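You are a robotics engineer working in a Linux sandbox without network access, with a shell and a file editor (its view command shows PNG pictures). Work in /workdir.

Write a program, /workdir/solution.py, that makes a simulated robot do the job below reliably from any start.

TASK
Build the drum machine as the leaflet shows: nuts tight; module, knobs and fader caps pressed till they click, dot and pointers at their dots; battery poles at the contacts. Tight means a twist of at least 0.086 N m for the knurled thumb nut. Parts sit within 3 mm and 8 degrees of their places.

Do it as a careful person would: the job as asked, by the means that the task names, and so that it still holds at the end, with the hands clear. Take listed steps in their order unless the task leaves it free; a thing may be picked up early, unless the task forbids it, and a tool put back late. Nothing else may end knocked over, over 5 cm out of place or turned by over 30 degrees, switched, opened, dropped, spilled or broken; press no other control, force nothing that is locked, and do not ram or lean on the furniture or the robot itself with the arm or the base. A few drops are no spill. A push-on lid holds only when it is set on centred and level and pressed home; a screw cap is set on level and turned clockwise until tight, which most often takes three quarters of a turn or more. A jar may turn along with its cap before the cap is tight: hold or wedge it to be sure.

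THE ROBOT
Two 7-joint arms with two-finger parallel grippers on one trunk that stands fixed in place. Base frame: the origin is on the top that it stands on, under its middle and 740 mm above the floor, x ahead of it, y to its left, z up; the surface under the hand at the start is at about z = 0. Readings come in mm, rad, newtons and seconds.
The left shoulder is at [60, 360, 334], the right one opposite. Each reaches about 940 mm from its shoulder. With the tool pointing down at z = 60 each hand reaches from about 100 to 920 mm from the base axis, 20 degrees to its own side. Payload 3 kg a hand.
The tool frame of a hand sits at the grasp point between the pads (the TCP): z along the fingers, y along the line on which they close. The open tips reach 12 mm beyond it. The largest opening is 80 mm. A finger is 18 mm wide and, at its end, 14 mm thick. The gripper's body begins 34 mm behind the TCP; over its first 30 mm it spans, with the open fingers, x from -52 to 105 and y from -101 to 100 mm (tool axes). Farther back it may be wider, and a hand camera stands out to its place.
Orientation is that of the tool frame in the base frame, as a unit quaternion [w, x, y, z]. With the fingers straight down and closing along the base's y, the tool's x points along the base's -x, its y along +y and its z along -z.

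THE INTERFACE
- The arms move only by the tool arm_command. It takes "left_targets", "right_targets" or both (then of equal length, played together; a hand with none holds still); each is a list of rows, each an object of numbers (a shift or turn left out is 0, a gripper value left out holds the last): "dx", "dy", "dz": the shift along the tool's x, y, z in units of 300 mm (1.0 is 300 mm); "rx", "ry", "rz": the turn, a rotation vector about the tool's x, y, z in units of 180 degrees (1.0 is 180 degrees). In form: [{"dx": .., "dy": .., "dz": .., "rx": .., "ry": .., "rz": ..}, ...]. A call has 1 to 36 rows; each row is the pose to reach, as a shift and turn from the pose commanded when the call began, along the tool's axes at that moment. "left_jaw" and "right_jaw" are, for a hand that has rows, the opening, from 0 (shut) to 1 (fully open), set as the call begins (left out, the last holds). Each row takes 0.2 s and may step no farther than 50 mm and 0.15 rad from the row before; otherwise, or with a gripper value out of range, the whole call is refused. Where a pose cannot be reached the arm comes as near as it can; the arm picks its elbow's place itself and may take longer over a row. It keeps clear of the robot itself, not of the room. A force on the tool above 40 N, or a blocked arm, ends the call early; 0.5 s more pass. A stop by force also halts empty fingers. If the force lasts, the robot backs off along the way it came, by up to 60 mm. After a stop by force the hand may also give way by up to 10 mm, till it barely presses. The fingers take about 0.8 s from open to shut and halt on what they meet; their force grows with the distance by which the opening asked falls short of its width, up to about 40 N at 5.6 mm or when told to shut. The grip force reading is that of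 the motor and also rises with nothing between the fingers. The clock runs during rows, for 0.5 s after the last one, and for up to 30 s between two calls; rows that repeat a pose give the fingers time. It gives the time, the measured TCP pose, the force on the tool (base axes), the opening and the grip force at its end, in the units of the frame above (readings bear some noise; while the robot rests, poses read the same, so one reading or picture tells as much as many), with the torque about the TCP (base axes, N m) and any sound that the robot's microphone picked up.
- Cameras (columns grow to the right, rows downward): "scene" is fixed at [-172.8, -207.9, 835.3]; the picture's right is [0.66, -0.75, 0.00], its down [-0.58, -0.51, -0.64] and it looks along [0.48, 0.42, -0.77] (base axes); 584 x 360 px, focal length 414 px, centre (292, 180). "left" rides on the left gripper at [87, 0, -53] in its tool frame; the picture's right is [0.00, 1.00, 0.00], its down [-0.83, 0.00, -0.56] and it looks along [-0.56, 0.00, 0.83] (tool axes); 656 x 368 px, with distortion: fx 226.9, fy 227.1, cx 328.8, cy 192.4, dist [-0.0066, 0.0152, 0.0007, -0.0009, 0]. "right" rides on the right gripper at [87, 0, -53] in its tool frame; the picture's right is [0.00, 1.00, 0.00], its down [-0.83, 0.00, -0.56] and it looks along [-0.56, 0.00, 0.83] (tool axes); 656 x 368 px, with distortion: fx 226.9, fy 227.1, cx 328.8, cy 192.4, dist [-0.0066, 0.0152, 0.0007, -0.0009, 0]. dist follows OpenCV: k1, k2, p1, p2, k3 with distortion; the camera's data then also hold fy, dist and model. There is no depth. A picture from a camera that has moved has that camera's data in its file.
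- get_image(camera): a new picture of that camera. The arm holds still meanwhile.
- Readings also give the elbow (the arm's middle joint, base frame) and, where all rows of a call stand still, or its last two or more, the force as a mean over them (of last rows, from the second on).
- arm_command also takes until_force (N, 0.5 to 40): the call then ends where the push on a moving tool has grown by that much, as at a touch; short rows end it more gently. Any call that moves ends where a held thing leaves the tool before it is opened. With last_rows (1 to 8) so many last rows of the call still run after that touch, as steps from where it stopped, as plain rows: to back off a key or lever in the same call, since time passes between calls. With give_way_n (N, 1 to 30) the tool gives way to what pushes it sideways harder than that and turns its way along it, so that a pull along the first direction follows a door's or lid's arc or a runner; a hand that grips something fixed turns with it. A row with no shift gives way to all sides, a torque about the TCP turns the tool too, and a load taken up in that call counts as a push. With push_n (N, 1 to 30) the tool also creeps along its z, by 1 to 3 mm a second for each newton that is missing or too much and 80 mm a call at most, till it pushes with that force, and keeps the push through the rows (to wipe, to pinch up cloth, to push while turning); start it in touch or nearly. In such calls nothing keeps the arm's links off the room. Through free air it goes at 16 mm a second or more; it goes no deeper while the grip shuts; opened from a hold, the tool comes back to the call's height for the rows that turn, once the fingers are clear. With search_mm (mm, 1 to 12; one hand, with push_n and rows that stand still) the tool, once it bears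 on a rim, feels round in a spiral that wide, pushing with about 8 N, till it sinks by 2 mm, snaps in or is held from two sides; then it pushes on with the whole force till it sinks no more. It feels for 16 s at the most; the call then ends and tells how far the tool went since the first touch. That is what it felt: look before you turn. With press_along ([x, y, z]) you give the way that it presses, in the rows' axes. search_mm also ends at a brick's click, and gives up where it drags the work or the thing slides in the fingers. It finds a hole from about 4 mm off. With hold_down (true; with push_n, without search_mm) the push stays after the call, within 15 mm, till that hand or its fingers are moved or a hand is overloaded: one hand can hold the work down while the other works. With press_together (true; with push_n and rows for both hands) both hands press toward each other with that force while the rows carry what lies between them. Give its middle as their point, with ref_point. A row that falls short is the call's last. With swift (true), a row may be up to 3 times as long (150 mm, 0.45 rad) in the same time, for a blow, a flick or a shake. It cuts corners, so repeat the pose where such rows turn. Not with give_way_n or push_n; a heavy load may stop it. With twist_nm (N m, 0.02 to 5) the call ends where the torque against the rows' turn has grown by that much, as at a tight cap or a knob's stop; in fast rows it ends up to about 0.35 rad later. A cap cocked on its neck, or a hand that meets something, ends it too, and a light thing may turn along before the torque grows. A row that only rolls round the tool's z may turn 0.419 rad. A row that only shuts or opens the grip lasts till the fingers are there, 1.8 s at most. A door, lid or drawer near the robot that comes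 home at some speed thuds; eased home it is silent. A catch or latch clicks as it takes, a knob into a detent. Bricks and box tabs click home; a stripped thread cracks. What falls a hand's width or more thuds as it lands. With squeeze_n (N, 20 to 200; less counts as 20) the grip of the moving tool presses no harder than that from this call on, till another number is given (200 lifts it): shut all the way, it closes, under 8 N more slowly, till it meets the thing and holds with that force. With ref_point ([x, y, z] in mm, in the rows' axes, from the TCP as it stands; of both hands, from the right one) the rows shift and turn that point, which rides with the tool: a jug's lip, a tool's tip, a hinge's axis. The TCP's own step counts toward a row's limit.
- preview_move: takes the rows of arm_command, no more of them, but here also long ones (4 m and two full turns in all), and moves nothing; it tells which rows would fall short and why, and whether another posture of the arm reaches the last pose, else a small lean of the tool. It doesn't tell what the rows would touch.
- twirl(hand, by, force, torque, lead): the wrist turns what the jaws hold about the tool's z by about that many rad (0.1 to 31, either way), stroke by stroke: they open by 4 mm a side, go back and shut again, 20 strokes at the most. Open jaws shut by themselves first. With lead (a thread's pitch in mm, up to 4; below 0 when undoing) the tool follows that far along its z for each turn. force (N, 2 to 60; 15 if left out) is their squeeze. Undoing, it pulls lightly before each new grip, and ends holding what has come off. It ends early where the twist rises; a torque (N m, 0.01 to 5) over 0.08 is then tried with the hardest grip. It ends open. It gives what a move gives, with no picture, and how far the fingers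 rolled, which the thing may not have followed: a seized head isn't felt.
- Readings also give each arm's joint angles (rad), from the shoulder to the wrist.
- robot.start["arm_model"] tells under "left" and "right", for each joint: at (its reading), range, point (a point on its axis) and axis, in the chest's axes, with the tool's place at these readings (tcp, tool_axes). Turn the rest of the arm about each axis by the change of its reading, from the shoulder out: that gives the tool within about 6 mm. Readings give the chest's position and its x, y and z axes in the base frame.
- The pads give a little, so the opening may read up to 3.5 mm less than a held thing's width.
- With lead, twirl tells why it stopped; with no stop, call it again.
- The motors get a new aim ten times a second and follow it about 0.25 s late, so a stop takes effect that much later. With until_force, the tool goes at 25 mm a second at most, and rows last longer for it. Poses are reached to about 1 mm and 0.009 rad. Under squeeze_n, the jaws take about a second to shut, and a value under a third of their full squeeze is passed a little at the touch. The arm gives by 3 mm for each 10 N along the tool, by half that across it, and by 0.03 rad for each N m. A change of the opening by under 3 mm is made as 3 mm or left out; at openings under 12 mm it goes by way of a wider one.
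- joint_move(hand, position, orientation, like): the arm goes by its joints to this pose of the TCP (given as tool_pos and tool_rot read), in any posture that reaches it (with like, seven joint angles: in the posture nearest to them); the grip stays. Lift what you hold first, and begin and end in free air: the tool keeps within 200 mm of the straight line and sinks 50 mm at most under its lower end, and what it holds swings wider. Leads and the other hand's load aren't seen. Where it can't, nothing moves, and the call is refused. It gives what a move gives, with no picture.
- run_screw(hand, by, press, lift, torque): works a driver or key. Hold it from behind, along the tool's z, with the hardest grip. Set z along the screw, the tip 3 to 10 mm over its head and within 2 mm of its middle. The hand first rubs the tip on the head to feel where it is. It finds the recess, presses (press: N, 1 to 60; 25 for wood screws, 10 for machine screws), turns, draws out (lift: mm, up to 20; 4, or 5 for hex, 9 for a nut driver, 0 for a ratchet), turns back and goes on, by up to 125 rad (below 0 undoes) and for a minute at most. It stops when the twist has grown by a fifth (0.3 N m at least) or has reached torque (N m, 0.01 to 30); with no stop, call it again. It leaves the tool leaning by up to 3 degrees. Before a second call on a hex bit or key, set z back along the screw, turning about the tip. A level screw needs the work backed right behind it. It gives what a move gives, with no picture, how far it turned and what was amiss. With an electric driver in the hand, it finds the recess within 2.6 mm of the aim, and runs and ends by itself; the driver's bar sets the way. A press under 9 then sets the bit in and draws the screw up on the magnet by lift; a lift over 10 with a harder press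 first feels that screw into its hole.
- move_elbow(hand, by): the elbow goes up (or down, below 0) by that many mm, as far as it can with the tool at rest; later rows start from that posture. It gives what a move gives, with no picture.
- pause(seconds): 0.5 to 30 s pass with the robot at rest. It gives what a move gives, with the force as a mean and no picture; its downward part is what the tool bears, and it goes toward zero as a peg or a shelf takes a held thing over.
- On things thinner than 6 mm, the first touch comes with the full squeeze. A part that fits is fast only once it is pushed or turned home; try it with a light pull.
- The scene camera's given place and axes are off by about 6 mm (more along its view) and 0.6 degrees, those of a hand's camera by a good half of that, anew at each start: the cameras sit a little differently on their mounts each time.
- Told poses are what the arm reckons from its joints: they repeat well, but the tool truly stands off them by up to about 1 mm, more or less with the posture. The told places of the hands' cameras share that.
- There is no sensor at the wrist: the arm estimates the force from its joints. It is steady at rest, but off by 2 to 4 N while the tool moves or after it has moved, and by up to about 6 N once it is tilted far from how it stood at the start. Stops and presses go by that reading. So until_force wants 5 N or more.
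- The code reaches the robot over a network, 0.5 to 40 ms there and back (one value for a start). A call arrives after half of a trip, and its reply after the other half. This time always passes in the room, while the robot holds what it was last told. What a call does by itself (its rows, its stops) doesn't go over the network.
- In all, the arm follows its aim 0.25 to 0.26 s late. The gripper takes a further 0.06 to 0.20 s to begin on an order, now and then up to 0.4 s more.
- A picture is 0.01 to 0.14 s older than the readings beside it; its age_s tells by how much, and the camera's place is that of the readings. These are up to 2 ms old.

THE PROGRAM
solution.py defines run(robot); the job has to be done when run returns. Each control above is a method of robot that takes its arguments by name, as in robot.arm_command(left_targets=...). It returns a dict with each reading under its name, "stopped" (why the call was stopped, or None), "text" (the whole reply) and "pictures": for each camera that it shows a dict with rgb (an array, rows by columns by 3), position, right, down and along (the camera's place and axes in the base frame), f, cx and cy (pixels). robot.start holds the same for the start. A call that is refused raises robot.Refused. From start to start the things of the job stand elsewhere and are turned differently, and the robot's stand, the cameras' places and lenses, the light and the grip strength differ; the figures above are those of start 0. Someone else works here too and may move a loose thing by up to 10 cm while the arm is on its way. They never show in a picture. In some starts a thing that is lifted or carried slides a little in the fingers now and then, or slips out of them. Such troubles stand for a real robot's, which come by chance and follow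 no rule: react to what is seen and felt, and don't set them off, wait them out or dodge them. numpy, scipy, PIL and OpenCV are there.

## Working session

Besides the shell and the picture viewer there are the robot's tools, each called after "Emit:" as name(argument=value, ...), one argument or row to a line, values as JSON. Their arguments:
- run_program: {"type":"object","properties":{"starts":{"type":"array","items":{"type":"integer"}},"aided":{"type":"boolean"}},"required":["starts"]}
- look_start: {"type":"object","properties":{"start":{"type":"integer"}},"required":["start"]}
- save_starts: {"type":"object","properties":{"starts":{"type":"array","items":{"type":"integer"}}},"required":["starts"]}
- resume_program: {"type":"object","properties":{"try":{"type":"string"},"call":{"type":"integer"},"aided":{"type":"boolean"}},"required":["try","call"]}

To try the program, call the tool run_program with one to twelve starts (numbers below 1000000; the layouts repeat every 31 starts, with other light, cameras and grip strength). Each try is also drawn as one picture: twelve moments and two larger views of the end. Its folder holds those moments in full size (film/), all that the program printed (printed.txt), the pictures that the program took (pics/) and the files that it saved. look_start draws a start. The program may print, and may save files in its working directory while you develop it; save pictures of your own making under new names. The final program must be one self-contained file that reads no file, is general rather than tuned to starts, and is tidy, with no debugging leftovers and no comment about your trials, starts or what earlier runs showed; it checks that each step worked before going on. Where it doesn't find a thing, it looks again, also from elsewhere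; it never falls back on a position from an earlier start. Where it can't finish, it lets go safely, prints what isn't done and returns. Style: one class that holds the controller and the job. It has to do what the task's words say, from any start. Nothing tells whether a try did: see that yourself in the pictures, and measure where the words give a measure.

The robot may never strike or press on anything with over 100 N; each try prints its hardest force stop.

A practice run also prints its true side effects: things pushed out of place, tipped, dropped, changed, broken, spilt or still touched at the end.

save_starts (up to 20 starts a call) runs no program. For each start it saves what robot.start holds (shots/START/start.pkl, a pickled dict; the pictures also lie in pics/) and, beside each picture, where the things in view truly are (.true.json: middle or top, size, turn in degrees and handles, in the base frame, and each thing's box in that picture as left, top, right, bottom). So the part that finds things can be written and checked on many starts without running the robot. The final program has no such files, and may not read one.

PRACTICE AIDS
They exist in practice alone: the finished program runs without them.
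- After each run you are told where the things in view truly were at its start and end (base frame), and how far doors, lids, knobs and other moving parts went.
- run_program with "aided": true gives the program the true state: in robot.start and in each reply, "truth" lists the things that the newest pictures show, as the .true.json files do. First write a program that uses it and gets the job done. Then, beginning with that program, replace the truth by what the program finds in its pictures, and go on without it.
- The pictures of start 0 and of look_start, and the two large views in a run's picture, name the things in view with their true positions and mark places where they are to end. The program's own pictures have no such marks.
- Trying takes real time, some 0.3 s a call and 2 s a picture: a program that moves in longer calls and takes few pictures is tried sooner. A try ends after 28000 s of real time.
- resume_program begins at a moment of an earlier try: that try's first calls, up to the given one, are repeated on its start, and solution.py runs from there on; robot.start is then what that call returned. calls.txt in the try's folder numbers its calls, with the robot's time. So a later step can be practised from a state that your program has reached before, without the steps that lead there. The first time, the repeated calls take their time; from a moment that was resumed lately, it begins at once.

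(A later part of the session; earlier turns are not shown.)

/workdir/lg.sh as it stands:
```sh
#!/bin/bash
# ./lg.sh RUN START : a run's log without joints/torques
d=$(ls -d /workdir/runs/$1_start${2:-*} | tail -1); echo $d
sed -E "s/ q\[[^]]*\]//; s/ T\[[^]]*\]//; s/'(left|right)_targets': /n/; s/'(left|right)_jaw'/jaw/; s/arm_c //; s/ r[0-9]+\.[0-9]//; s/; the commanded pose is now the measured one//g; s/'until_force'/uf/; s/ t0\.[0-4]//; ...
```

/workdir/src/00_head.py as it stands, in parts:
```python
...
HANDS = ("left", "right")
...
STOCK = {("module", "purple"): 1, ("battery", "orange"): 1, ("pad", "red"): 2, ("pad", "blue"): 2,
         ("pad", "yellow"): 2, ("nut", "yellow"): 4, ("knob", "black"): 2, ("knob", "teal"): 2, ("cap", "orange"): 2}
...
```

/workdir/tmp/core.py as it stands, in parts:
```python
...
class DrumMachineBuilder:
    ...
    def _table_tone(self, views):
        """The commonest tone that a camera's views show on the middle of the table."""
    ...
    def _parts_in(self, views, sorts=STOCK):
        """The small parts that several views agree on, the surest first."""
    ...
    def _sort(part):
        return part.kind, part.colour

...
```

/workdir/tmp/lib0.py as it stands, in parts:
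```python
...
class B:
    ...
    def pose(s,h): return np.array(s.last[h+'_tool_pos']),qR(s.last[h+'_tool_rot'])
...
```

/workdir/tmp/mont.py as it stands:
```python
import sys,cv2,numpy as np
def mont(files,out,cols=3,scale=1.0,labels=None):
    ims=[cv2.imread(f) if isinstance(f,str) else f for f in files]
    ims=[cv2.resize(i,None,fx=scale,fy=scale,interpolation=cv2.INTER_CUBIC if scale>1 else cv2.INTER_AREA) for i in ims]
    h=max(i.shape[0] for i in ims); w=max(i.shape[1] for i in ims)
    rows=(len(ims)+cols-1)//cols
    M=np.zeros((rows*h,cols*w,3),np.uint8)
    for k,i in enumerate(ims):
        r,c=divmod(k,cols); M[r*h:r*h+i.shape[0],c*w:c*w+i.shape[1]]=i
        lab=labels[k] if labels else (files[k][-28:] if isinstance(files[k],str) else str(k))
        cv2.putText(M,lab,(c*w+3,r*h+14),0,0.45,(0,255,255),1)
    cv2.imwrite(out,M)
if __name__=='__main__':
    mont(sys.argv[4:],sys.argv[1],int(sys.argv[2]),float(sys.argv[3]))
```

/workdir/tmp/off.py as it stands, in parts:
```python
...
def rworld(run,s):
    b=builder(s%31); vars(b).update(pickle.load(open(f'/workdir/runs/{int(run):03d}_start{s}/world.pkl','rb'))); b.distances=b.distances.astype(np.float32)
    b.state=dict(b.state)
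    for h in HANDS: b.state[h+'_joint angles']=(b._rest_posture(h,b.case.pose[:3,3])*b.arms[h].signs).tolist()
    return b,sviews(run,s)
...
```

```bash
cd /workdir/tmp && cat > t116.py <<'EOF'
from off import *
import glob,sys
from collections import Counter
ds=sorted(glob.glob('/workdir/runs/04[12678]_start*'))[int(sys.argv[1])::2]
for d in ds:
    run,s=d.split('/')[-1].split('_start'); s=int(s)
    b,V=rworld(run,s); out=[]
    W=[V[k.index] for k in V.meta[:12] if k.tag=='survey' and k.centre[2]>400]
    for h in HANDS: b.table_tint[h]=b._table_tone([v for v in W if v.camera==h])
    T={}
    for v in W:
        for t in v.truth or []: T[t['name']]=t
    P=b._parts_in(W); n=Counter(); bad=[]; worst=0; low=9
    for p in P:
        n[b._sort(p)]+=1
        if n[b._sort(p)]<=STOCK[b._sort(p)]:
            e=min([np.hypot(*(p.pose[:2,3]-t['centre'][:2])) for t in T.values() if p.kind in t['name']],default=-1)
            worst=max(worst,e); low=min(low,p.score)
            if e>8: bad.append((p.kind,p.colour,p.pose[:2,3],round(e)))
    print(run,s,'missing',[k for k in STOCK if n[k]<STOCK[k]],'bad',bad,'worst',round(worst,1),'low',round(low,1),'extra',sum(n.values())-18,flush=True)
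EOF
(python3 t116.py 0 > o0.txt 2>&1 & python3 t116.py 1 > o1.txt 2>&1; wait); cat o0.txt o1.txt
```

```text
041 101 missing [] bad [('pad', 'blue', array([ 156.82, -215.83]), 105), ('knob', 'teal', array([ 419.58, -461.13]), 158), ('pad', 'yellow', array([ 237.76, -250.29]), 70), ('nut', 'yellow', array([ 350.92, -447.07]), 233), ('nut', 'yellow', array([ 119.34, -118.35]), 546), ('nut', 'yellow', array([471.82, -50.88]), 375), ('knob', 'black', array([ 361.17, -243.5 ]), 58), ('pad', 'red', array([ 156.86, -498.01]), 192)] worst 546.1 low 2.1 extra 5
041 119 missing [] bad [('pad', 'yellow', array([ 242.39, -183.55]), 136), ('nut', 'yellow', array([450.71, 140.22]), 291), ('nut', 'yellow', array([231.17, -81.51]), 181), ('knob', 'teal', array([ 439.89, -240.59]), 135), ('pad', 'red', array([478.39,  75.2 ]), 176), ('pad', 'blue', array([ 168.95, -301.51]), 155), ('nut', 'yellow', array([460.17,   8.46]), 166), ('knob', 'black', array([ 299.51, -104.98]), 65)] worst 290.7 low 2.4 extra 5
042 124 missing [] bad [('pad', 'yellow', array([349.93, 106.01]), 210), ('nut', 'yellow', array([478.43,  61.91]), 107), ('battery', 'orange', array([472.22, 350.47]), 9), ('knob', 'teal', array([366.49, -38.24]), 71), ('nut', 'yellow', array([ 180.74, -122.26]), 394), ('pad', 'blue', array([133.43,  75.56]), 71), ('nut', 'yellow', array([559.24, -19.78]), 215), ('pad', 'red', array([258.6 ,  19.45]), 124), ('knob', 'black', array([293.5 , 100.52]), 103)] worst 393.7 low 2.6 extra 3
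042 134 missing [] bad [('nut', 'yellow', array([268.46, -63.15]), 249), ('nut', 'yellow', array([372.97, 134.05]), 197), ('battery', 'orange', array([531.3 , 602.09]), 10), ('pad', 'yellow', array([153.29, 107.47]), 80), ('pad', 'red', array([309.6 ,  63.02]), 140), ('knob', 'teal', array([359.75, -12.76]), 62), ('nut', 'yellow', array([452.43, -87.51]), 100), ('pad', 'blue', array([ 72.45, 153.26]), 93), ('knob', 'black', array([493.98,  90.31]), 112)] worst 249.0 low 2.6 extra 3
046 155 missing [] bad [('pad', 'yellow', array([349.32, 106.15]), 211), ('nut', 'yellow', array([478.21,  62.12]), 107), ('pad', 'blue', array([132.93,  75.69]), 70), ('battery', 'orange', array([471.41, 350.18]), 9), ('nut', 'yellow', array([558.52, -19.93]), 214), ('nut', 'yellow', array([ 180.3 , -122.36]), 394), ('knob', 'teal', array([366.26, -38.08]), 71), ('pad', 'red', array([258.21,  19.44]), 124), ('knob', 'black', array([293.32, 100.69]), 103)] worst 394.1 low 2.6 extra 5
046 171 missing [] bad [('pad', 'blue', array([ 526.49, -337.1 ]), 246), ('battery', 'orange', array([478.63,  78.6 ]), 8), ('nut', 'yellow', array([ 277.6 , -192.55]), 227), ('knob', 'teal', array([ 410.14, -381.69]), 170), ('pad', 'yellow', array([470.7,  21.1]), 117), ('nut', 'yellow', array([ 262.77, -256.35]), 163), ('nut', 'yellow', array([ 113.48, -187.64]), 222), ('pad', 'red', array([ 356.21, -260.42]), 168), ('knob', 'black', array([ 461.73, -294.15]), 162)] worst 246.3 low 1.3 extra 6
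047 190 missing [] bad [('pad', 'yellow', array([ 332.6 , -274.17]), 224), ('cap', 'orange', array([ 380.67, -117.86]), 190), ('knob', 'teal', array([ 524.01, -179.08]), 84), ('nut', 'yellow', array([ 524.18, -251.24]), 195), ('pad', 'blue', array([ 211.53, -261.48]), 202), ('nut', 'yellow', array([127.88, -76.01]), 238), ('pad', 'red', array([ 263.34, -168.36]), 111), ('nut', 'yellow', array([ 100.61, -183.5 ]), 247), ('knob', 'black', array([ 400.72, -159.51]), 53)] worst 246.8 low 2.3 extra 3
047 195 missing [] bad [('pad', 'blue', array([ 379.6 , -237.52]), 217), ('pad', 'yellow', array([ 218.37, -171.39]), 137), ('knob', 'teal', array([ 427.44, -139.61]), 63), ('nut', 'yellow', array([ 500.35, -262.15]), 171), ('nut', 'yellow', array([ 252.77, -270.26]), 369), ('nut', 'yellow', array([ 163.45, -201.44]), 432), ('pad', 'red', array([279.09, -72.56]), 140), ('knob', 'black', array([ 322.9 , -199.93]), 62)] worst 432.3 low 2.7 extra 2
047 206 missing [] bad [('nut', 'yellow', array([ 420.46, -268.1 ]), 241), ('pad', 'yellow', array([ 213.53, -155.57]), 129), ('pad', 'blue', array([ 555.36, -331.01]), 99), ('nut', 'yellow', array([ 386.98, -220.52]), 235), ('knob', 'teal', array([ 458.57, -360.71]), 129), ('nut', 'yellow', array([ 326.75, -263.92]), 160), ('pad', 'red', array([ 166.74, -211.69]), 108), ('knob', 'black', array([ 368.23, -263.92]), 96)] worst 240.9 low 3.1 extra 2
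047 209 missing [] bad [('battery', 'orange', array([450.54, 197.03]), 9), ('pad', 'blue', array([ 351.46, -166.93]), 138), ('pad', 'yellow', array([ 263.56, -274.47]), 90), ('nut', 'yellow', array([ 415.53, -179.63]), 282), ('knob', 'teal', array([ 559.2 , -244.75]), 194), ('nut', 'yellow', array([154.04,  49.84]), 163), ('pad', 'red', array([ 279.4 , -140.06]), 137), ('nut', 'yellow', array([ 621.58, -165.57]), 482), ('knob', 'black', array([445.51, -89.9 ]), 106)] worst 482.5 low 2.8 extra 3
048 218 missing [] bad [('nut', 'yellow', array([458.77,  62.19]), 296), ('pad', 'blue', array([228.94, -85.31]), 163), ('pad', 'yellow', array([ 517.54, -175.38]), 97), ('knob', 'teal', array([ 381.  , -251.84]), 96), ('nut', 'yellow', array([177.71,  74.27]), 237), ('nut', 'yellow', array([ 112.43, -218.11]), 156), ('pad', 'red', array([148.56, -36.56]), 221), ('knob', 'black', array([ 407.02, -101.24]), 89)] worst 295.6 low 3.3 extra 3
048 222 missing [] bad [('pad', 'blue', array([ 152.58, -231.5 ]), 123), ('nut', 'yellow', array([ 315.88, -161.21]), 59), ('nut', 'yellow', array([ 536.76, -362.59]), 257), ('knob', 'teal', array([ 485.89, -331.66]), 67), ('pad', 'yellow', array([147.21, -18.  ]), 150), ('nut', 'yellow', array([ 281.52, -261.09]), 136), ('pad', 'red', array([ 260.  , -200.56]), 66), ('knob', 'black', array([462.48, -59.8 ]), 66)] worst 256.9 low 2.3 extra 2
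048 228 missing [] bad [('cap', 'orange', array([ 487.24, -233.92]), 240), ('pad', 'yellow', array([ 291.8 , -181.29]), 101), ('pad', 'blue', array([ 489.17, -142.72]), 144), ('knob', 'teal', array([ 314.19, -257.87]), 74), ('nut', 'yellow', array([ 234.32, -224.61]), 320), ('nut', 'yellow', array([430.17, -61.39]), 285), ('nut', 'yellow', array([178.95, 169.34]), 611), ('pad', 'red', array([78.68, 49.1 ]), 122), ('knob', 'black', array([ 392.17, -107.95]), 57)] worst 611.0 low 3.3 extra 4
048 232 missing [] bad [('pad', 'blue', array([ 483.66, -172.39]), 307), ('cap', 'orange', array([483.25,  69.96]), 301), ('nut', 'yellow', array([ 383.58, -262.38]), 71), ('knob', 'teal', array([ 553.39, -271.12]), 204), ('pad', 'yellow', array([191.06, -87.99]), 138), ('nut', 'yellow', array([ 210.42, -149.23]), 254), ('pad', 'red', array([358.72, -72.04]), 222), ('nut', 'yellow', array([ 605.94, -278.15]), 163), ('knob', 'black', array([ 356.33, -149.49]), 105)] worst 306.8 low 2.8 extra 5
048 236 missing [] bad [('cap', 'orange', array([ 379.8 , -214.52]), 303), ('nut', 'yellow', array([446.64, 167.89]), 248), ('pad', 'yellow', array([144.81,  17.77]), 136), ('nut', 'yellow', array([ 496.32, -294.26]), 217), ('knob', 'teal', array([ 280.79, -289.46]), 174), ('pad', 'blue', array([  97.71, -234.59]), 125), ('nut', 'yellow', array([114.89, -97.57]), 355), ('pad', 'red', array([170.98, 123.41]), 220), ('knob', 'black', array([ 359.34, -122.59]), 51)] worst 354.6 low 3.0 extra 3
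048 242 missing [] bad [('cap', 'orange', array([ 453.93, -250.17]), 209), ('pad', 'yellow', array([336.28, -60.36]), 104), ('knob', 'teal', array([ 517.99, -286.83]), 140), ('pad', 'red', array([ 186.82, -134.61]), 59), ('nut', 'yellow', array([193.26,  -3.89]), 314), ('nut', 'yellow', array([ 568.11, -221.85]), 240), ('nut', 'yellow', array([ 515.48, -170.11]), 213), ('knob', 'black', array([ 448.09, -137.2 ]), 92), ('pad', 'blue', array([  72.81, -216.67]), 114)] worst 314.4 low 1.8 extra 3
041 117 missing [] bad [('battery', 'orange', array([490.14, 613.17]), 8), ('nut', 'yellow', array([241.35, -30.15]), 55), ('pad', 'yellow', array([225.21,  42.8 ]), 98), ('nut', 'yellow', array([353.61, -69.96]), 97), ('nut', 'yellow', array([432.65, -89.93]), 176), ('pad', 'blue', array([ 82.08, 167.28]), 208), ('knob', 'teal', array([401.81, -13.42]), 81), ('pad', 'red', array([109.62, -58.25]), 251), ('knob', 'black', array([301.61,  33.84]), 60)] worst 250.8 low 2.5 extra 3
041 121 missing [] bad [('pad', 'yellow', array([ 223.77, -128.79]), 143), ('nut', 'yellow', array([439.52, -17.21]), 271), ('nut', 'yellow', array([ 379.69, -186.51]), 92), ('nut', 'yellow', array([ 473.27, -150.11]), 175), ('pad', 'red', array([291.89, -97.3 ]), 76), ('knob', 'teal', array([ 408.93, -277.67]), 50), ('knob', 'black', array([327.49, -45.09]), 89), ('pad', 'blue', array([  51.31, -248.05]), 341)] worst 341.3 low 1.7 extra 3
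042 126 missing [] bad [('nut', 'yellow', array([503.21, 126.41]), 335), ('pad', 'blue', array([132.05,  80.  ]), 81), ('knob', 'teal', array([269.12, -89.66]), 122), ('nut', 'yellow', array([595.39,  24.52]), 460), ('nut', 'yellow', array([185.24, 198.25]), 41), ('pad', 'red', array([480.05,  -1.01]), 154), ('pad', 'yellow', array([107.11, 196.34]), 114), ('knob', 'black', array([427.27,  63.73]), 68)] worst 460.4 low 2.6 extra 3
042 136 missing [] bad [('pad', 'blue', array([363.98, -80.78]), 252), ('pad', 'yellow', array([223.38, 122.2 ]), 200), ('battery', 'orange', array([396.85, 447.39]), 9), ('nut', 'yellow', array([226.97,  59.67]), 88), ('knob', 'teal', array([415.73, -11.21]), 152), ('nut', 'yellow', array([183.75,  77.07]), 55), ('pad', 'red', array([171.67, 255.31]), 288), ('nut', 'yellow', array([523.96, -33.49]), 385), ('knob', 'black', array([495.25, 109.22]), 172)] worst 385.3 low 1.7 extra 4
046 165 missing [] bad [('nut', 'yellow', array([267.56, -62.27]), 250), ('nut', 'yellow', array([372.93, 135.29]), 198), ('battery', 'orange', array([530.91, 603.54]), 9), ('knob', 'teal', array([359.23, -12.06]), 62), ('pad', 'yellow', array([153.28, 107.76]), 79), ('pad', 'red', array([309.1 ,  64.26]), 141), ('pad', 'blue', array([ 72.48, 154.28]), 93), ('nut', 'yellow', array([451.94, -86.02]), 99), ('knob', 'black', array([493.29,  91.42]), 111)] worst 249.6 low 2.0 extra 4
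046 188 missing [] bad [('nut', 'yellow', array([503.69, 125.23]), 336), ('knob', 'teal', array([269.36, -90.77]), 122), ('pad', 'red', array([481.25,  -2.25]), 155), ('pad', 'blue', array([131.27,  79.45]), 82), ('nut', 'yellow', array([596.1 ,  22.12]), 462), ('nut', 'yellow', array([185.05, 197.93]), 41), ('pad', 'yellow', array([106.68, 196.16]), 115), ('knob', 'black', array([427.63,  62.66]), 69)] worst 462.1 low 2.6 extra 4
047 192 missing [] bad [('nut', 'yellow', array([ 300.66, -207.85]), 348), ('nut', 'yellow', array([427.24, 216.13]), 97), ('pad', 'yellow', array([ 172.27, -196.19]), 111), ('knob', 'teal', array([ 423.93, -119.72]), 84), ('pad', 'blue', array([ 175.98, -300.59]), 155), ('nut', 'yellow', array([305.27, 247.94]), 173), ('knob', 'black', array([401.18, -26.45]), 153), ('pad', 'red', array([ 135.41, -128.13]), 101)] worst 348.3 low 3.3 extra 3
047 204 missing [] bad [('pad', 'blue', array([ 545.19, -240.21]), 206), ('nut', 'yellow', array([ 248.61, -188.11]), 111), ('knob', 'teal', array([ 402.42, -243.45]), 89), ('nut', 'yellow', array([ 83.62, -65.33]), 107), ('nut', 'yellow', array([ 151.6 , -155.89]), 69), ('pad', 'yellow', array([ 95.75, 124.37]), 319), ('pad', 'red', array([  59.31, -122.33]), 254), ('knob', 'black', array([ 324.91, -164.72]), 99)] worst 318.8 low 2.0 extra 2
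047 208 missing [] bad [('nut', 'yellow', array([ 226.57, -141.59]), 273), ('pad', 'blue', array([ 119.65, -220.85]), 157), ('knob', 'teal', array([ 368.82, -227.91]), 187), ('nut', 'yellow', array([ 223.33, -224.1 ]), 264), ('pad', 'yellow', array([126.52, -66.12]), 225), ('pad', 'red', array([ 313.65, -118.18]), 122), ('nut', 'yellow', array([459.02,   3.39]), 230), ('knob', 'black', array([ 371.54, -174.28]), 135)] worst 273.5 low 3.0 extra 2
047 210 missing [] bad [('battery', 'orange', array([490.62, 613.91]), 8), ('nut', 'yellow', array([242.08, -29.24]), 56), ('pad', 'yellow', array([225.5 ,  43.42]), 98), ('nut', 'yellow', array([434.09, -89.19]), 177), ('knob', 'teal', array([402.54, -13.04]), 82), ('nut', 'yellow', array([354.5 , -69.47]), 98), ('pad', 'blue', array([ 82.38, 167.97]), 208), ('knob', 'black', array([301.97,  34.78]), 61), ('pad', 'red', array([110.29, -56.46]), 249)] worst 249.0 low 2.6 extra 3
048 220 missing [] bad [('nut', 'yellow', array([ 339.42, -106.17]), 234), ('pad', 'yellow', array([ 158.33, -234.37]), 184), ('knob', 'teal', array([ 413.1 , -271.07]), 173), ('nut', 'yellow', array([ 214. , -200.5]), 130), ('pad', 'blue', array([153.97, -26.45]), 92), ('nut', 'yellow', array([ 297.45, -210.23]), 208), ('pad', 'red', array([ 167.31, -134.65]), 96), ('knob', 'black', array([ 281.54, -140.42]), 202)] worst 234.4 low 3.3 extra 3
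048 224 missing [] bad [('battery', 'orange', array([494.68, 253.51]), 8), ('nut', 'yellow', array([254.05,  -4.13]), 69), ('nut', 'yellow', array([497.46,  31.79]), 179), ('pad', 'yellow', array([480.72, -64.05]), 243), ('knob', 'teal', array([442.29,  -3.79]), 95), ('pad', 'red', array([ 244.26, -169.42]), 199), ('nut', 'yellow', array([197.68, 268.49]), 303), ('pad', 'blue', array([70.68, 82.48]), 119), ('knob', 'black', array([396.35,  10.27]), 70)] worst 302.7 low 2.6 extra 3
048 230 missing [] bad [('pad', 'blue', array([290.79, -98.37]), 208), ('cap', 'orange', array([ 469.63, -262.32]), 130), ('nut', 'yellow', array([243.07, -80.43]), 72), ('pad', 'yellow', array([ 172.45, -177.38]), 350), ('nut', 'yellow', array([ 353.26, -200.66]), 99), ('battery', 'orange', array([459.52, 362.91]), 8), ('nut', 'yellow', array([496.16, 107.83]), 341), ('knob', 'teal', array([ 521.05, -124.43]), 121), ('pad', 'red', array([126.25,   7.97]), 355), ('knob', 'black', array([ 401.65, -137.83]), 49)] worst 355.4 low 3.4 extra 4
048 234 missing [] bad [('pad', 'blue', array([ 350.38, -390.08]), 95), ('nut', 'yellow', array([ 342.11, -336.13]), 152), ('pad', 'yellow', array([ 481.53, -433.28]), 89), ('nut', 'yellow', array([ 284.19, -452.63]), 260), ('nut', 'yellow', array([492.36, -72.26]), 220), ('knob', 'teal', array([ 428.75, -389.8 ]), 100), ('pad', 'red', array([ 463.52, -166.5 ]), 161), ('knob', 'black', array([ 297.01, -341.2 ]), 113)] worst 259.5 low 3.4 extra 4
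048 238 missing [] bad [('pad', 'yellow', array([ 365.8 , -249.92]), 158), ('nut', 'yellow', array([ 182.01, -251.84]), 425), ('pad', 'blue', array([ 230.32, -231.73]), 112), ('knob', 'teal', array([ 473.7 , -228.17]), 67), ('nut', 'yellow', array([ 335.1, -198.4]), 284), ('nut', 'yellow', array([ 90.64, -71.53]), 557), ('pad', 'red', array([177.67, -10.87]), 158), ('knob', 'black', array([ 418.2, -188.6]), 88)] worst 557.4 low 2.7 extra 1
048 244 missing [] bad [('pad', 'blue', array([ 486.6 , -233.28]), 272), ('pad', 'yellow', array([214.77, -95.34]), 67), ('battery', 'orange', array([410.03, 334.82]), 9), ('nut', 'yellow', array([ 329.6 , -275.97]), 438), ('nut', 'yellow', array([450.3 ,  88.92]), 59), ('nut', 'yellow', array([ 282.29, -180.12]), 375), ('knob', 'teal', array([ 510.96, -167.17]), 182), ('pad', 'red', array([127.45, 106.26]), 188), ('knob', 'black', array([ 409.65, -144.45]), 93)] worst 438.2 low 2.3 extra 2
```

```bash
cd /workdir/tmp && sed -i "s/    T={}/    T=[]/; s/for t in v.truth or \[\]: T\[t\['name'\]\]=t/T+=v.truth or []/; s/T.values()/T/; s/if e>8:/if e>11:/" t116.py && (python3 t116.py 0 > o0.txt 2>&1 & python3 t116.py 1 > o1.txt 2>&1; wait); cat o0.txt o1.txt | cut -c1-200
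```

```text
041 101 missing [] bad [('knob', 'teal', array([ 419.58, -461.13]), 158)] worst 158.5 low 2.1 extra 5
041 119 missing [] bad [('knob', 'teal', array([ 439.89, -240.59]), 135), ('knob', 'black', array([ 299.51, -104.98]), 65)] worst 135.2 low 2.4 extra 5
042 124 missing [] bad [('knob', 'teal', array([366.49, -38.24]), 71), ('knob', 'black', array([293.5 , 100.52]), 103)] worst 102.8 low 2.6 extra 3
042 134 missing [] bad [('knob', 'teal', array([359.75, -12.76]), 62), ('knob', 'black', array([493.98,  90.31]), 112)] worst 112.5 low 2.6 extra 3
046 155 missing [] bad [('knob', 'teal', array([366.26, -38.08]), 71), ('knob', 'black', array([293.32, 100.69]), 103)] worst 103.0 low 2.6 extra 5
046 171 missing [] bad [('knob', 'teal', array([ 410.14, -381.69]), 170), ('knob', 'black', array([ 461.73, -294.15]), 162)] worst 170.5 low 1.3 extra 6
047 190 missing [] bad [('cap', 'orange', array([ 380.67, -117.86]), 190)] worst 189.8 low 2.3 extra 3
047 195 missing [] bad [('knob', 'teal', array([ 427.44, -139.61]), 63), ('knob', 'black', array([ 322.9 , -199.93]), 62)] worst 63.4 low 2.7 extra 2
047 206 missing [] bad [('knob', 'teal', array([ 458.57, -360.71]), 129), ('knob', 'black', array([ 368.23, -263.92]), 96)] worst 128.9 low 3.1 extra 2
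047 209 missing [] bad [('knob', 'teal', array([ 559.2 , -244.75]), 194), ('knob', 'black', array([445.51, -89.9 ]), 106)] worst 193.9 low 2.8 extra 3
048 218 missing [] bad [] worst 3.7 low 3.3 extra 3
048 222 missing [] bad [('knob', 'teal', array([ 485.89, -331.66]), 67), ('knob', 'black', array([462.48, -59.8 ]), 66)] worst 67.4 low 2.3 extra 2
048 228 missing [] bad [('cap', 'orange', array([ 487.24, -233.92]), 240)] worst 240.2 low 3.3 extra 4
048 232 missing [] bad [] worst 6.7 low 2.8 extra 5
048 236 missing [] bad [('cap', 'orange', array([ 379.8 , -214.52]), 303)] worst 303.0 low 3.0 extra 3
048 242 missing [] bad [('cap', 'orange', array([ 453.93, -250.17]), 209)] worst 209.0 low 1.8 extra 3
041 117 missing [] bad [('knob', 'teal', array([401.81, -13.42]), 81), ('knob', 'black', array([301.61,  33.84]), 60)] worst 81.4 low 2.5 extra 3
041 121 missing [] bad [('knob', 'teal', array([ 408.93, -277.67]), 50), ('knob', 'black', array([327.49, -45.09]), 89)] worst 89.1 low 1.7 extra 3
042 126 missing [] bad [('knob', 'teal', array([269.12, -89.66]), 122), ('knob', 'black', array([427.27,  63.73]), 68)] worst 121.5 low 2.6 extra 3
042 136 missing [] bad [('knob', 'teal', array([415.73, -11.21]), 152), ('knob', 'black', array([495.25, 109.22]), 172)] worst 171.7 low 1.7 extra 4
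046 165 missing [] bad [('knob', 'teal', array([359.23, -12.06]), 62), ('knob', 'black', array([493.29,  91.42]), 111)] worst 111.2 low 2.0 extra 4
046 188 missing [] bad [('knob', 'teal', array([269.36, -90.77]), 122), ('knob', 'black', array([427.63,  62.66]), 69)] worst 122.1 low 2.6 extra 4
047 192 missing [] bad [('knob', 'teal', array([ 423.93, -119.72]), 84), ('knob', 'black', array([401.18, -26.45]), 153)] worst 152.7 low 3.3 extra 3
047 204 missing [] bad [('knob', 'teal', array([ 402.42, -243.45]), 89), ('knob', 'black', array([ 324.91, -164.72]), 99)] worst 98.6 low 2.0 extra 2
047 208 missing [] bad [('knob', 'teal', array([ 368.82, -227.91]), 187), ('knob', 'black', array([ 371.54, -174.28]), 135)] worst 187.5 low 3.0 extra 2
047 210 missing [] bad [('knob', 'teal', array([402.54, -13.04]), 82), ('knob', 'black', array([301.97,  34.78]), 61)] worst 82.1 low 2.6 extra 3
048 220 missing [] bad [('knob', 'teal', array([ 413.1 , -271.07]), 173), ('knob', 'black', array([ 281.54, -140.42]), 202)] worst 202.5 low 3.3 extra 3
048 224 missing [] bad [('knob', 'teal', array([442.29,  -3.79]), 95), ('knob', 'black', array([396.35,  10.27]), 70)] worst 94.8 low 2.6 extra 3
048 230 missing [] bad [('cap', 'orange', array([ 469.63, -262.32]), 130)] worst 129.5 low 3.4 extra 4
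048 234 missing [] bad [('knob', 'teal', array([ 428.75, -389.8 ]), 100), ('knob', 'black', array([ 297.01, -341.2 ]), 113)] worst 113.5 low 3.4 extra 4
048 238 missing [] bad [('knob', 'teal', array([ 473.7 , -228.17]), 67)] worst 66.9 low 2.7 extra 1
048 244 missing [] bad [('knob', 'teal', array([ 510.96, -167.17]), 182), ('knob', 'black', array([ 409.65, -144.45]), 93)] worst 182.0 low 2.3 extra 2
```

```bash
cd /workdir; grep -l "does not get tight" runs/*/log.txt
```

```text
runs/048_start230/log.txt
```

```bash
cd /workdir && ./lg.sh 048 224 | grep -n "robot's body" | head -3; ./lg.sh 048 224 | awk '/robot.s body/ && !f {f=NR} {a[NR]=$0} END{for(i=f-8;i<f+42;i++) print a[i]}' | cut -c1-260
```

```text
465: #278 l {uf: 12, n4, jaw: 42.0} -> [14.9 -125.3 27.5] y90.1 F[-0.5, -1.6, 0.7] w41.9 g0.0 t485 left hand out of reach, approached as far as the arm can: row 3 (row 3: the arm would meet the robot's body; short by 10.0 mm and 0.0 rad)
469: #281 l {n3} -> [-0.4 -126.3 107. ] y90.1 F[-0.3, -1.1, 0.5] w46.8 g0.0 t488 left hand out of reach, approached as far as the arm can: row 1 (row 1: the arm would meet the robot's body; short by 9.0 mm and 0.0 rad)
472: #282 l {n3} -> [-0.3 -126.3 106.9] y90.1 F[-0.3, -1.1, 0.5] w46.8 g0.1 t491 left hand out of reach, approached as far as the arm can: row 1 (row 1: the arm would meet the robot's body; short by 27.0 mm and 0.0 rad)
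 REFUSED joint_move {} joint_move was refused: it found no way there; nothing moved to [92.51 -118.68 136.94] q [-1.33 0.15 -0.17 2.47 0.2 0.53 2.78] from [-1.31 -0.1 0.05 2.51 0.25 0.73 2.53] other [1.55 -0.14 -2.46 1.09 -0.04 1.94 0.02]
 #273 joint l {} -> [165.3 -97.5 182.4] y119.9 t7.4 F[0.2, -1.0, -0.4] w37.8 g0.1 t476 
 REFUSED joint_move {} joint_move was refused: it found no way there; nothing moved to [92.51 -118.68 136.94] q [-1.33 0.15 -0.17 2.47 0.2 0.53 2.78] from [-1.36 0.01 -0.01 2.5 0.22 0.64 2.65] other [1.55 -0.14 -2.46 1.09 -0.04 1.94 0.02]
 #274 l {n3} -> [91.9 -118.4 136.7] y104.7 t4.6 F[0.1, -0.9, 0.1] w37.8 g0.0 t477 
 #275 l {n3} -> [11.9 -123.7 93.2] y90.1 F[0.3, -1.4, 0.5] w37.8 g0.0 t480 
 #276 l {n1} -> [12.3 -123.8 93.2] y90.1 F[0.4, -1.4, 0.5] w37.8 g0.1 t481 
 #277 pic 54 left hover pad
 fit 1 3 [14.63 -125.03 0. ] y0.4 d [-0.45 0.21 0. 0. 0. 1.35] 64 1.0
 #278 l {uf: 12, n4, jaw: 42.0} -> [14.9 -125.3 27.5] y90.1 F[-0.5, -1.6, 0.7] w41.9 g0.0 t485 left hand out of reach, approached as far as the arm can: row 3 (row 3: the arm would meet the robot's body; short by 10.0 mm and 0.0 rad)
TROUBLE attempt the left hand did not arrive: it fell short @ ['_fetch', '_pick_up', '_pick_up', '_grasp', '_grasp', '_expect_at']
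 #279 l {n1, jaw: 46.9} -> [14.9 -125.3 27.4] y90.1 F[-0.6, -1.7, 0.7] w46.8 g0.1 t486 
 #280 l {n4} -> [14.5 -124.5 97.1] y90.1 F[-0.2, -2.3, -0.2] w46.8 g0.1 t487 
 #281 l {n3} -> [-0.4 -126.3 107. ] y90.1 F[-0.3, -1.1, 0.5] w46.8 g0.0 t488 left hand out of reach, approached as far as the arm can: row 1 (row 1: the arm would meet the robot's body; short by 9.0 mm and 0.0 rad)
STEP 7 pad yellow t488 real 520 call 281
 HOVER left [14.63 -125.03 0. ] y0.4 grip [0. -0. 17.8] y60.0 t0.0 w 52 cost 3.7
 #282 l {n3} -> [-0.3 -126.3 106.9] y90.1 F[-0.3, -1.1, 0.5] w46.8 g0.1 t491 left hand out of reach, approached as far as the arm can: row 1 (row 1: the arm would meet the robot's body; short by 27.0 mm and 0.0 rad)
TROUBLE attempt the left hand did not arrive: it fell short @ ['_fetch', '_hover', '_hover', '_view_from', '_take_over', '_park', '_back_off', '_follow', '_expect_at']
 #283 l {n3} -> [-0.3 -126.3 106.9] y90.1 F[-0.3, -1.1, 0.4] w46.8 g0.1 t492 left hand out of reach, approached as far as the arm can: row 1 (row 1: the arm would meet the robot's body; short by 27.0 mm and 0.0 rad)
STEP 7 pad yellow t492 real 525 call 283
 HOVER left [14.63 -125.03 0. ] y0.4 grip [0. -0. 17.8] y60.0 t0.0 w 52 cost 3.7
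 #284 l {n3} -> [-0.3 -126.3 106.9] y90.1 F[-0.2, -1.0, 0.5] w46.8 g0.1 t495 left hand out of reach, approached as far as the arm can: row 1 (row 1: the arm would meet the robot's body; short by 27.0 mm and 0.0 rad)
TROUBLE attempt the left hand did not arrive: it fell short @ ['_fetch', '_hover', '_hover', '_view_from', '_take_over', '_park', '_back_off', '_follow', '_expect_at']
 #285 l {n3} -> [-0.3 -126.3 106.9] y90.1 F[-0.3, -1.0, 0.5] w46.8 g0.1 t496 left hand out of reach, approached as far as the arm can: row 1 (row 1: the arm would meet the robot's body; short by 27.0 mm and 0.0 rad)
STEP 7 pad yellow t496 real 530 call 285
 HOVER left [14.63 -125.03 0. ] y0.4 grip [0. -0. 17.8] y60.0 t0.0 w 52 cost 3.7
 #286 l {n3} -> [-0.3 -126.3 106.9] y90.1 F[-0.3, -1.0, 0.5] w46.8 g0.1 t499 left hand out of reach, approached as far as the arm can: row 1 (row 1: the arm would meet the robot's body; short by 27.0 mm and 0.0 rad)
TROUBLE attempt the left hand did not arrive: it fell short @ ['_fetch', '_hover', '_hover', '_view_from', '_take_over', '_park', '_back_off', '_follow', '_expect_at']
 #287 l {n3} -> [-0.3 -126.3 106.9] y90.1 F[-0.2, -1.0, 0.4] w46.8 g0.0 t500 left hand out of reach, approached as far as the arm can: row 1 (row 1: the arm would meet the robot's body; short by 27.0 mm and 0.0 rad)
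STEP 7 pad yellow t500 real 535 call 287
 HOVER left [14.63 -125.03 0. ] y0.4 grip [0. -0. 17.8] y135.0 t0.0 w 53 cost 4.1
 #288 l {n3} -> [-0.3 -126.3 106.9] y90.1 F[-0.3, -1.0, 0.6] w46.8 g0.1 t503 left hand out of reach, approached as far as the arm can: row 1 (row 1: the arm would meet the robot's body; short by 27.0 mm and 0.0 rad)
TROUBLE attempt the left hand did not arrive: it fell short @ ['_fetch', '_hover', '_hover', '_view_from', '_take_over', '_park', '_back_off', '_follow', '_expect_at']
 #289 l {n3} -> [-0.3 -126.3 106.9] y90.1 F[-0.3, -1.0, 0.5] w46.8 g0.0 t503 left hand out of reach, approached as far as the arm can: row 1 (row 1: the arm would meet the robot's body; short by 27.0 mm and 0.0 rad)
STEP 7 pad yellow t503 real 541 call 289
 HOVER left [14.63 -125.03 0. ] y0.4 grip [0. -0. 17.8] y135.0 t0.0 w 53 cost 5.1
 #290 l {n3} -> [-0.3 -126.3 106.9] y90.1 F[-0.3, -1.0, 0.5] w46.8 g0.0 t507 left hand out of reach, approached as far as the arm can: row 1 (row 1: the arm would meet the robot's body; short by 27.0 mm and 0.0 rad)
TROUBLE attempt the left hand did not arrive: it fell short @ ['_fetch', '_hover', '_hover', '_view_from', '_take_over', '_park', '_back_off', '_follow', '_expect_at']
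 #291 l {n3} -> [-0.3 -126.3 106.9] y90.1 F[-0.2, -1.0, 0.5] w46.8 g0.1 t507 left hand out of reach, approached as far as the arm can: row 1 (row 1: the arm would meet the robot's body; short by 27.0 mm and 0.0 rad)
STEP 7 pad yellow t507 real 548 call 291
 HOVER left [14.63 -125.03 0. ] y0.4 grip [0. -0. 17.8] y-45.0 t0.0 w 53 cost 6.1
 #292 l {n3} -> [-0.3 -126.3 106.9] y90.1 F[-0.3, -1.0, 0.6] w46.8 g0.0 t510 left hand out of reach, approached as far as the arm can: row 1 (row 1: the arm would meet the robot's body; short by 27.0 mm and 0.0 rad)
TROUBLE attempt the left hand did not arrive: it fell short @ ['_fetch', '_hover', '_hover', '_view_from', '_take_over', '_park', '_back_off', '_follow', '_expect_at']
 #293 l {n3} -> [-0.3 -126.3 106.9] y90.1 F[-0.2, -0.9, 0.5] w46.8 g0.1 t511 left hand out of reach, approached as far as the arm can: row 1 (row 1: the arm would meet the robot's body; short by 27.0 mm and 0.0 rad)
STEP 7 pad yellow t511 real 553 call 293
 HOVER left [14.63 -125.03 0. ] y0.4 grip [1.16 2.02 17.49] y60.0 t15.0 w 52 cost 9.4
 #294 l {n3} -> [-0.3 -126.3 106.9] y90.1 F[-0.2, -0.9, 0.6] w46.8 g0.1 t515 left hand out of reach, approached as far as the arm can: row 1 (row 1: the arm would meet the robot's body; short by 27.0 mm and 0.0 rad)
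TROUBLE attempt the left hand did not arrive: it fell short @ ['_fetch', '_hover', '_hover', '_view_from', '_take_over', '_park', '_back_off', '_follow', '_expect_at']
 #295 l {n3} -> [-0.3 -126.3 106.9] y90.1 F[-0.2, -0.9, 0.5] w46.8 g0.1 t516 left hand out of reach, approached as far as the arm can: row 1 (row 1: the arm would meet the robot's body; short by 27.0 mm and 0.0 rad)
STEP 7 pad yellow t516 real 558 call 295
 HOVER left [14.63 -125.03 0. ] y0.4 grip [3.67 1.31 22.77] y-122.1 t15.6 w 54 cost 13.8
```

```bash
cd /workdir && ./lg.sh 048 242 | awk '/STOP.*40|force.*above|overload/ && !f {f=NR} {a[NR]=$0} END{for(i=f-12;i<f+12;i++) print a[i]}' | cut -c1-260
```

```text
 #196 l {'squeeze_n': 200, n1, jaw: 0.0} -> [299.6 -138.9 23.6] y131.8 F[-0.9, -0.6, -0.9] w27.7 g26.9 t290 head pan, tilt: [-0.003, 1.14]
 HELD [0.04 0.29 23.6 ] y90.1
 #197 l {n2} -> [300.1 -139.6 98.2] y131.8 F[0.1, 0.4, -0.4] w27.7 g26.4 t290 head pan, tilt: [-0.003, 1.14]
 #198 joint l {} -> [359.4 149.8 99.1] y-179.3 F[0.0, -0.9, -0.1] w27.7 g26.1 t292 head pan, tilt: [-0.003, 1.14]
 #199 l {n1} -> [359.3 148.8 99.1] y-179.4 F[-0.2, -0.9, 0.0] w27.7 g26.2 t293 head pan, tilt: [-0.003, 1.14]
 #200 pic 45 left seat pad
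 fit 2 3 [360.53 84.89 0. ] y-179.3 d [0.21 0.14 0. 0. 0. 0.02] 180 0.86
 fit 1 6 [360.5 84.81 -0.12] y-179.3 d [-0.03 -0.08 -0.12 -0.04 -0.02 0.01] 162 0.91
 #201 l {uf: 12, n3} -> [359.3 148.8 63.7] y-179.4 F[-0.7, -0.5, -0.4] w27.7 g26.8 t295 head pan, tilt: [-0.003, 1.14]
 ALIGNED [0.11 0.07 -0.26 -0.03 -0.07 0.19]
 #202 l {uf: 9, n4} -> [359.2 148.5 56.7] y-179.4 F[-0.3, -0.1, 0.1] w27.7 g26.9 t297 head pan, tilt: [-0.003, 1.14]
 INSERTED pad foot-rest -0.2 off [-0.21 -0.37 5.26 0.03 0.07 -0.19]
 #203 l {n1, jaw: 32.7} -> [359. 148.5 57. ] y-179.4 F[-2.4, 0.5, 0.6] w35.8 g0.1 t298 STOP stopped in row 1 (left hand): the force on the tool passed its limit at 40 N head pan, tilt: [-0.003, 1.14] || stopped in row 1 (left hand): the force on the tool passe
 #204 l {n4} -> [359.3 149. 96.9] y-179.4 F[-2.4, -0.5, -1.5] w35.8 g0.1 t299 head pan, tilt: [-0.003, 1.14] |
 #205 pic 46 left verify pad
 fit 2 3 [360.38 84.18 0. ] y-179.3 d [-0.12 -0.62 0. 0. 0. 0.03] 205 0.91
 fit 1 6 [360.44 84.25 0.03] y-179.3 d [0.06 0.07 0.03 -0.04 -0.01 0.01] 155 0.89
 fit 1 3 [357.4 148.25 30.98] y-179.6 t9.0 d [0.4 0.02 0. 0. 0. -0.38] 29 0.45
 fit 1 3 [361.53 145.96 30.98] y-89.3 t9.0 d [1.89 0.29 0. -0. -0. -0.01] 13 0.2
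 fit 1 3 [362.14 148.37 30.98] y1.1 t9.0 d [-0.06 0.07 0. 0. 0. 0.31] 47 0.73
 fit 1 3 [360.76 149.69 30.98] y90.4 t9.0 d [1.19 -1.18 0. 0. -0. -0.3 ] 22 0.34
 fit 1 3 [359.79 148.64 27.98] y-179.3 d [0.19 0.37 0. 0. 0. -0.02] 59 0.92
 ONSEAT pad [0.19 0.37 0. 0. 0. -0.02]
 TRUTH drum machine case [361.0, 84.0, 26.0] -179.0 0 [0.0, 52.0]
```

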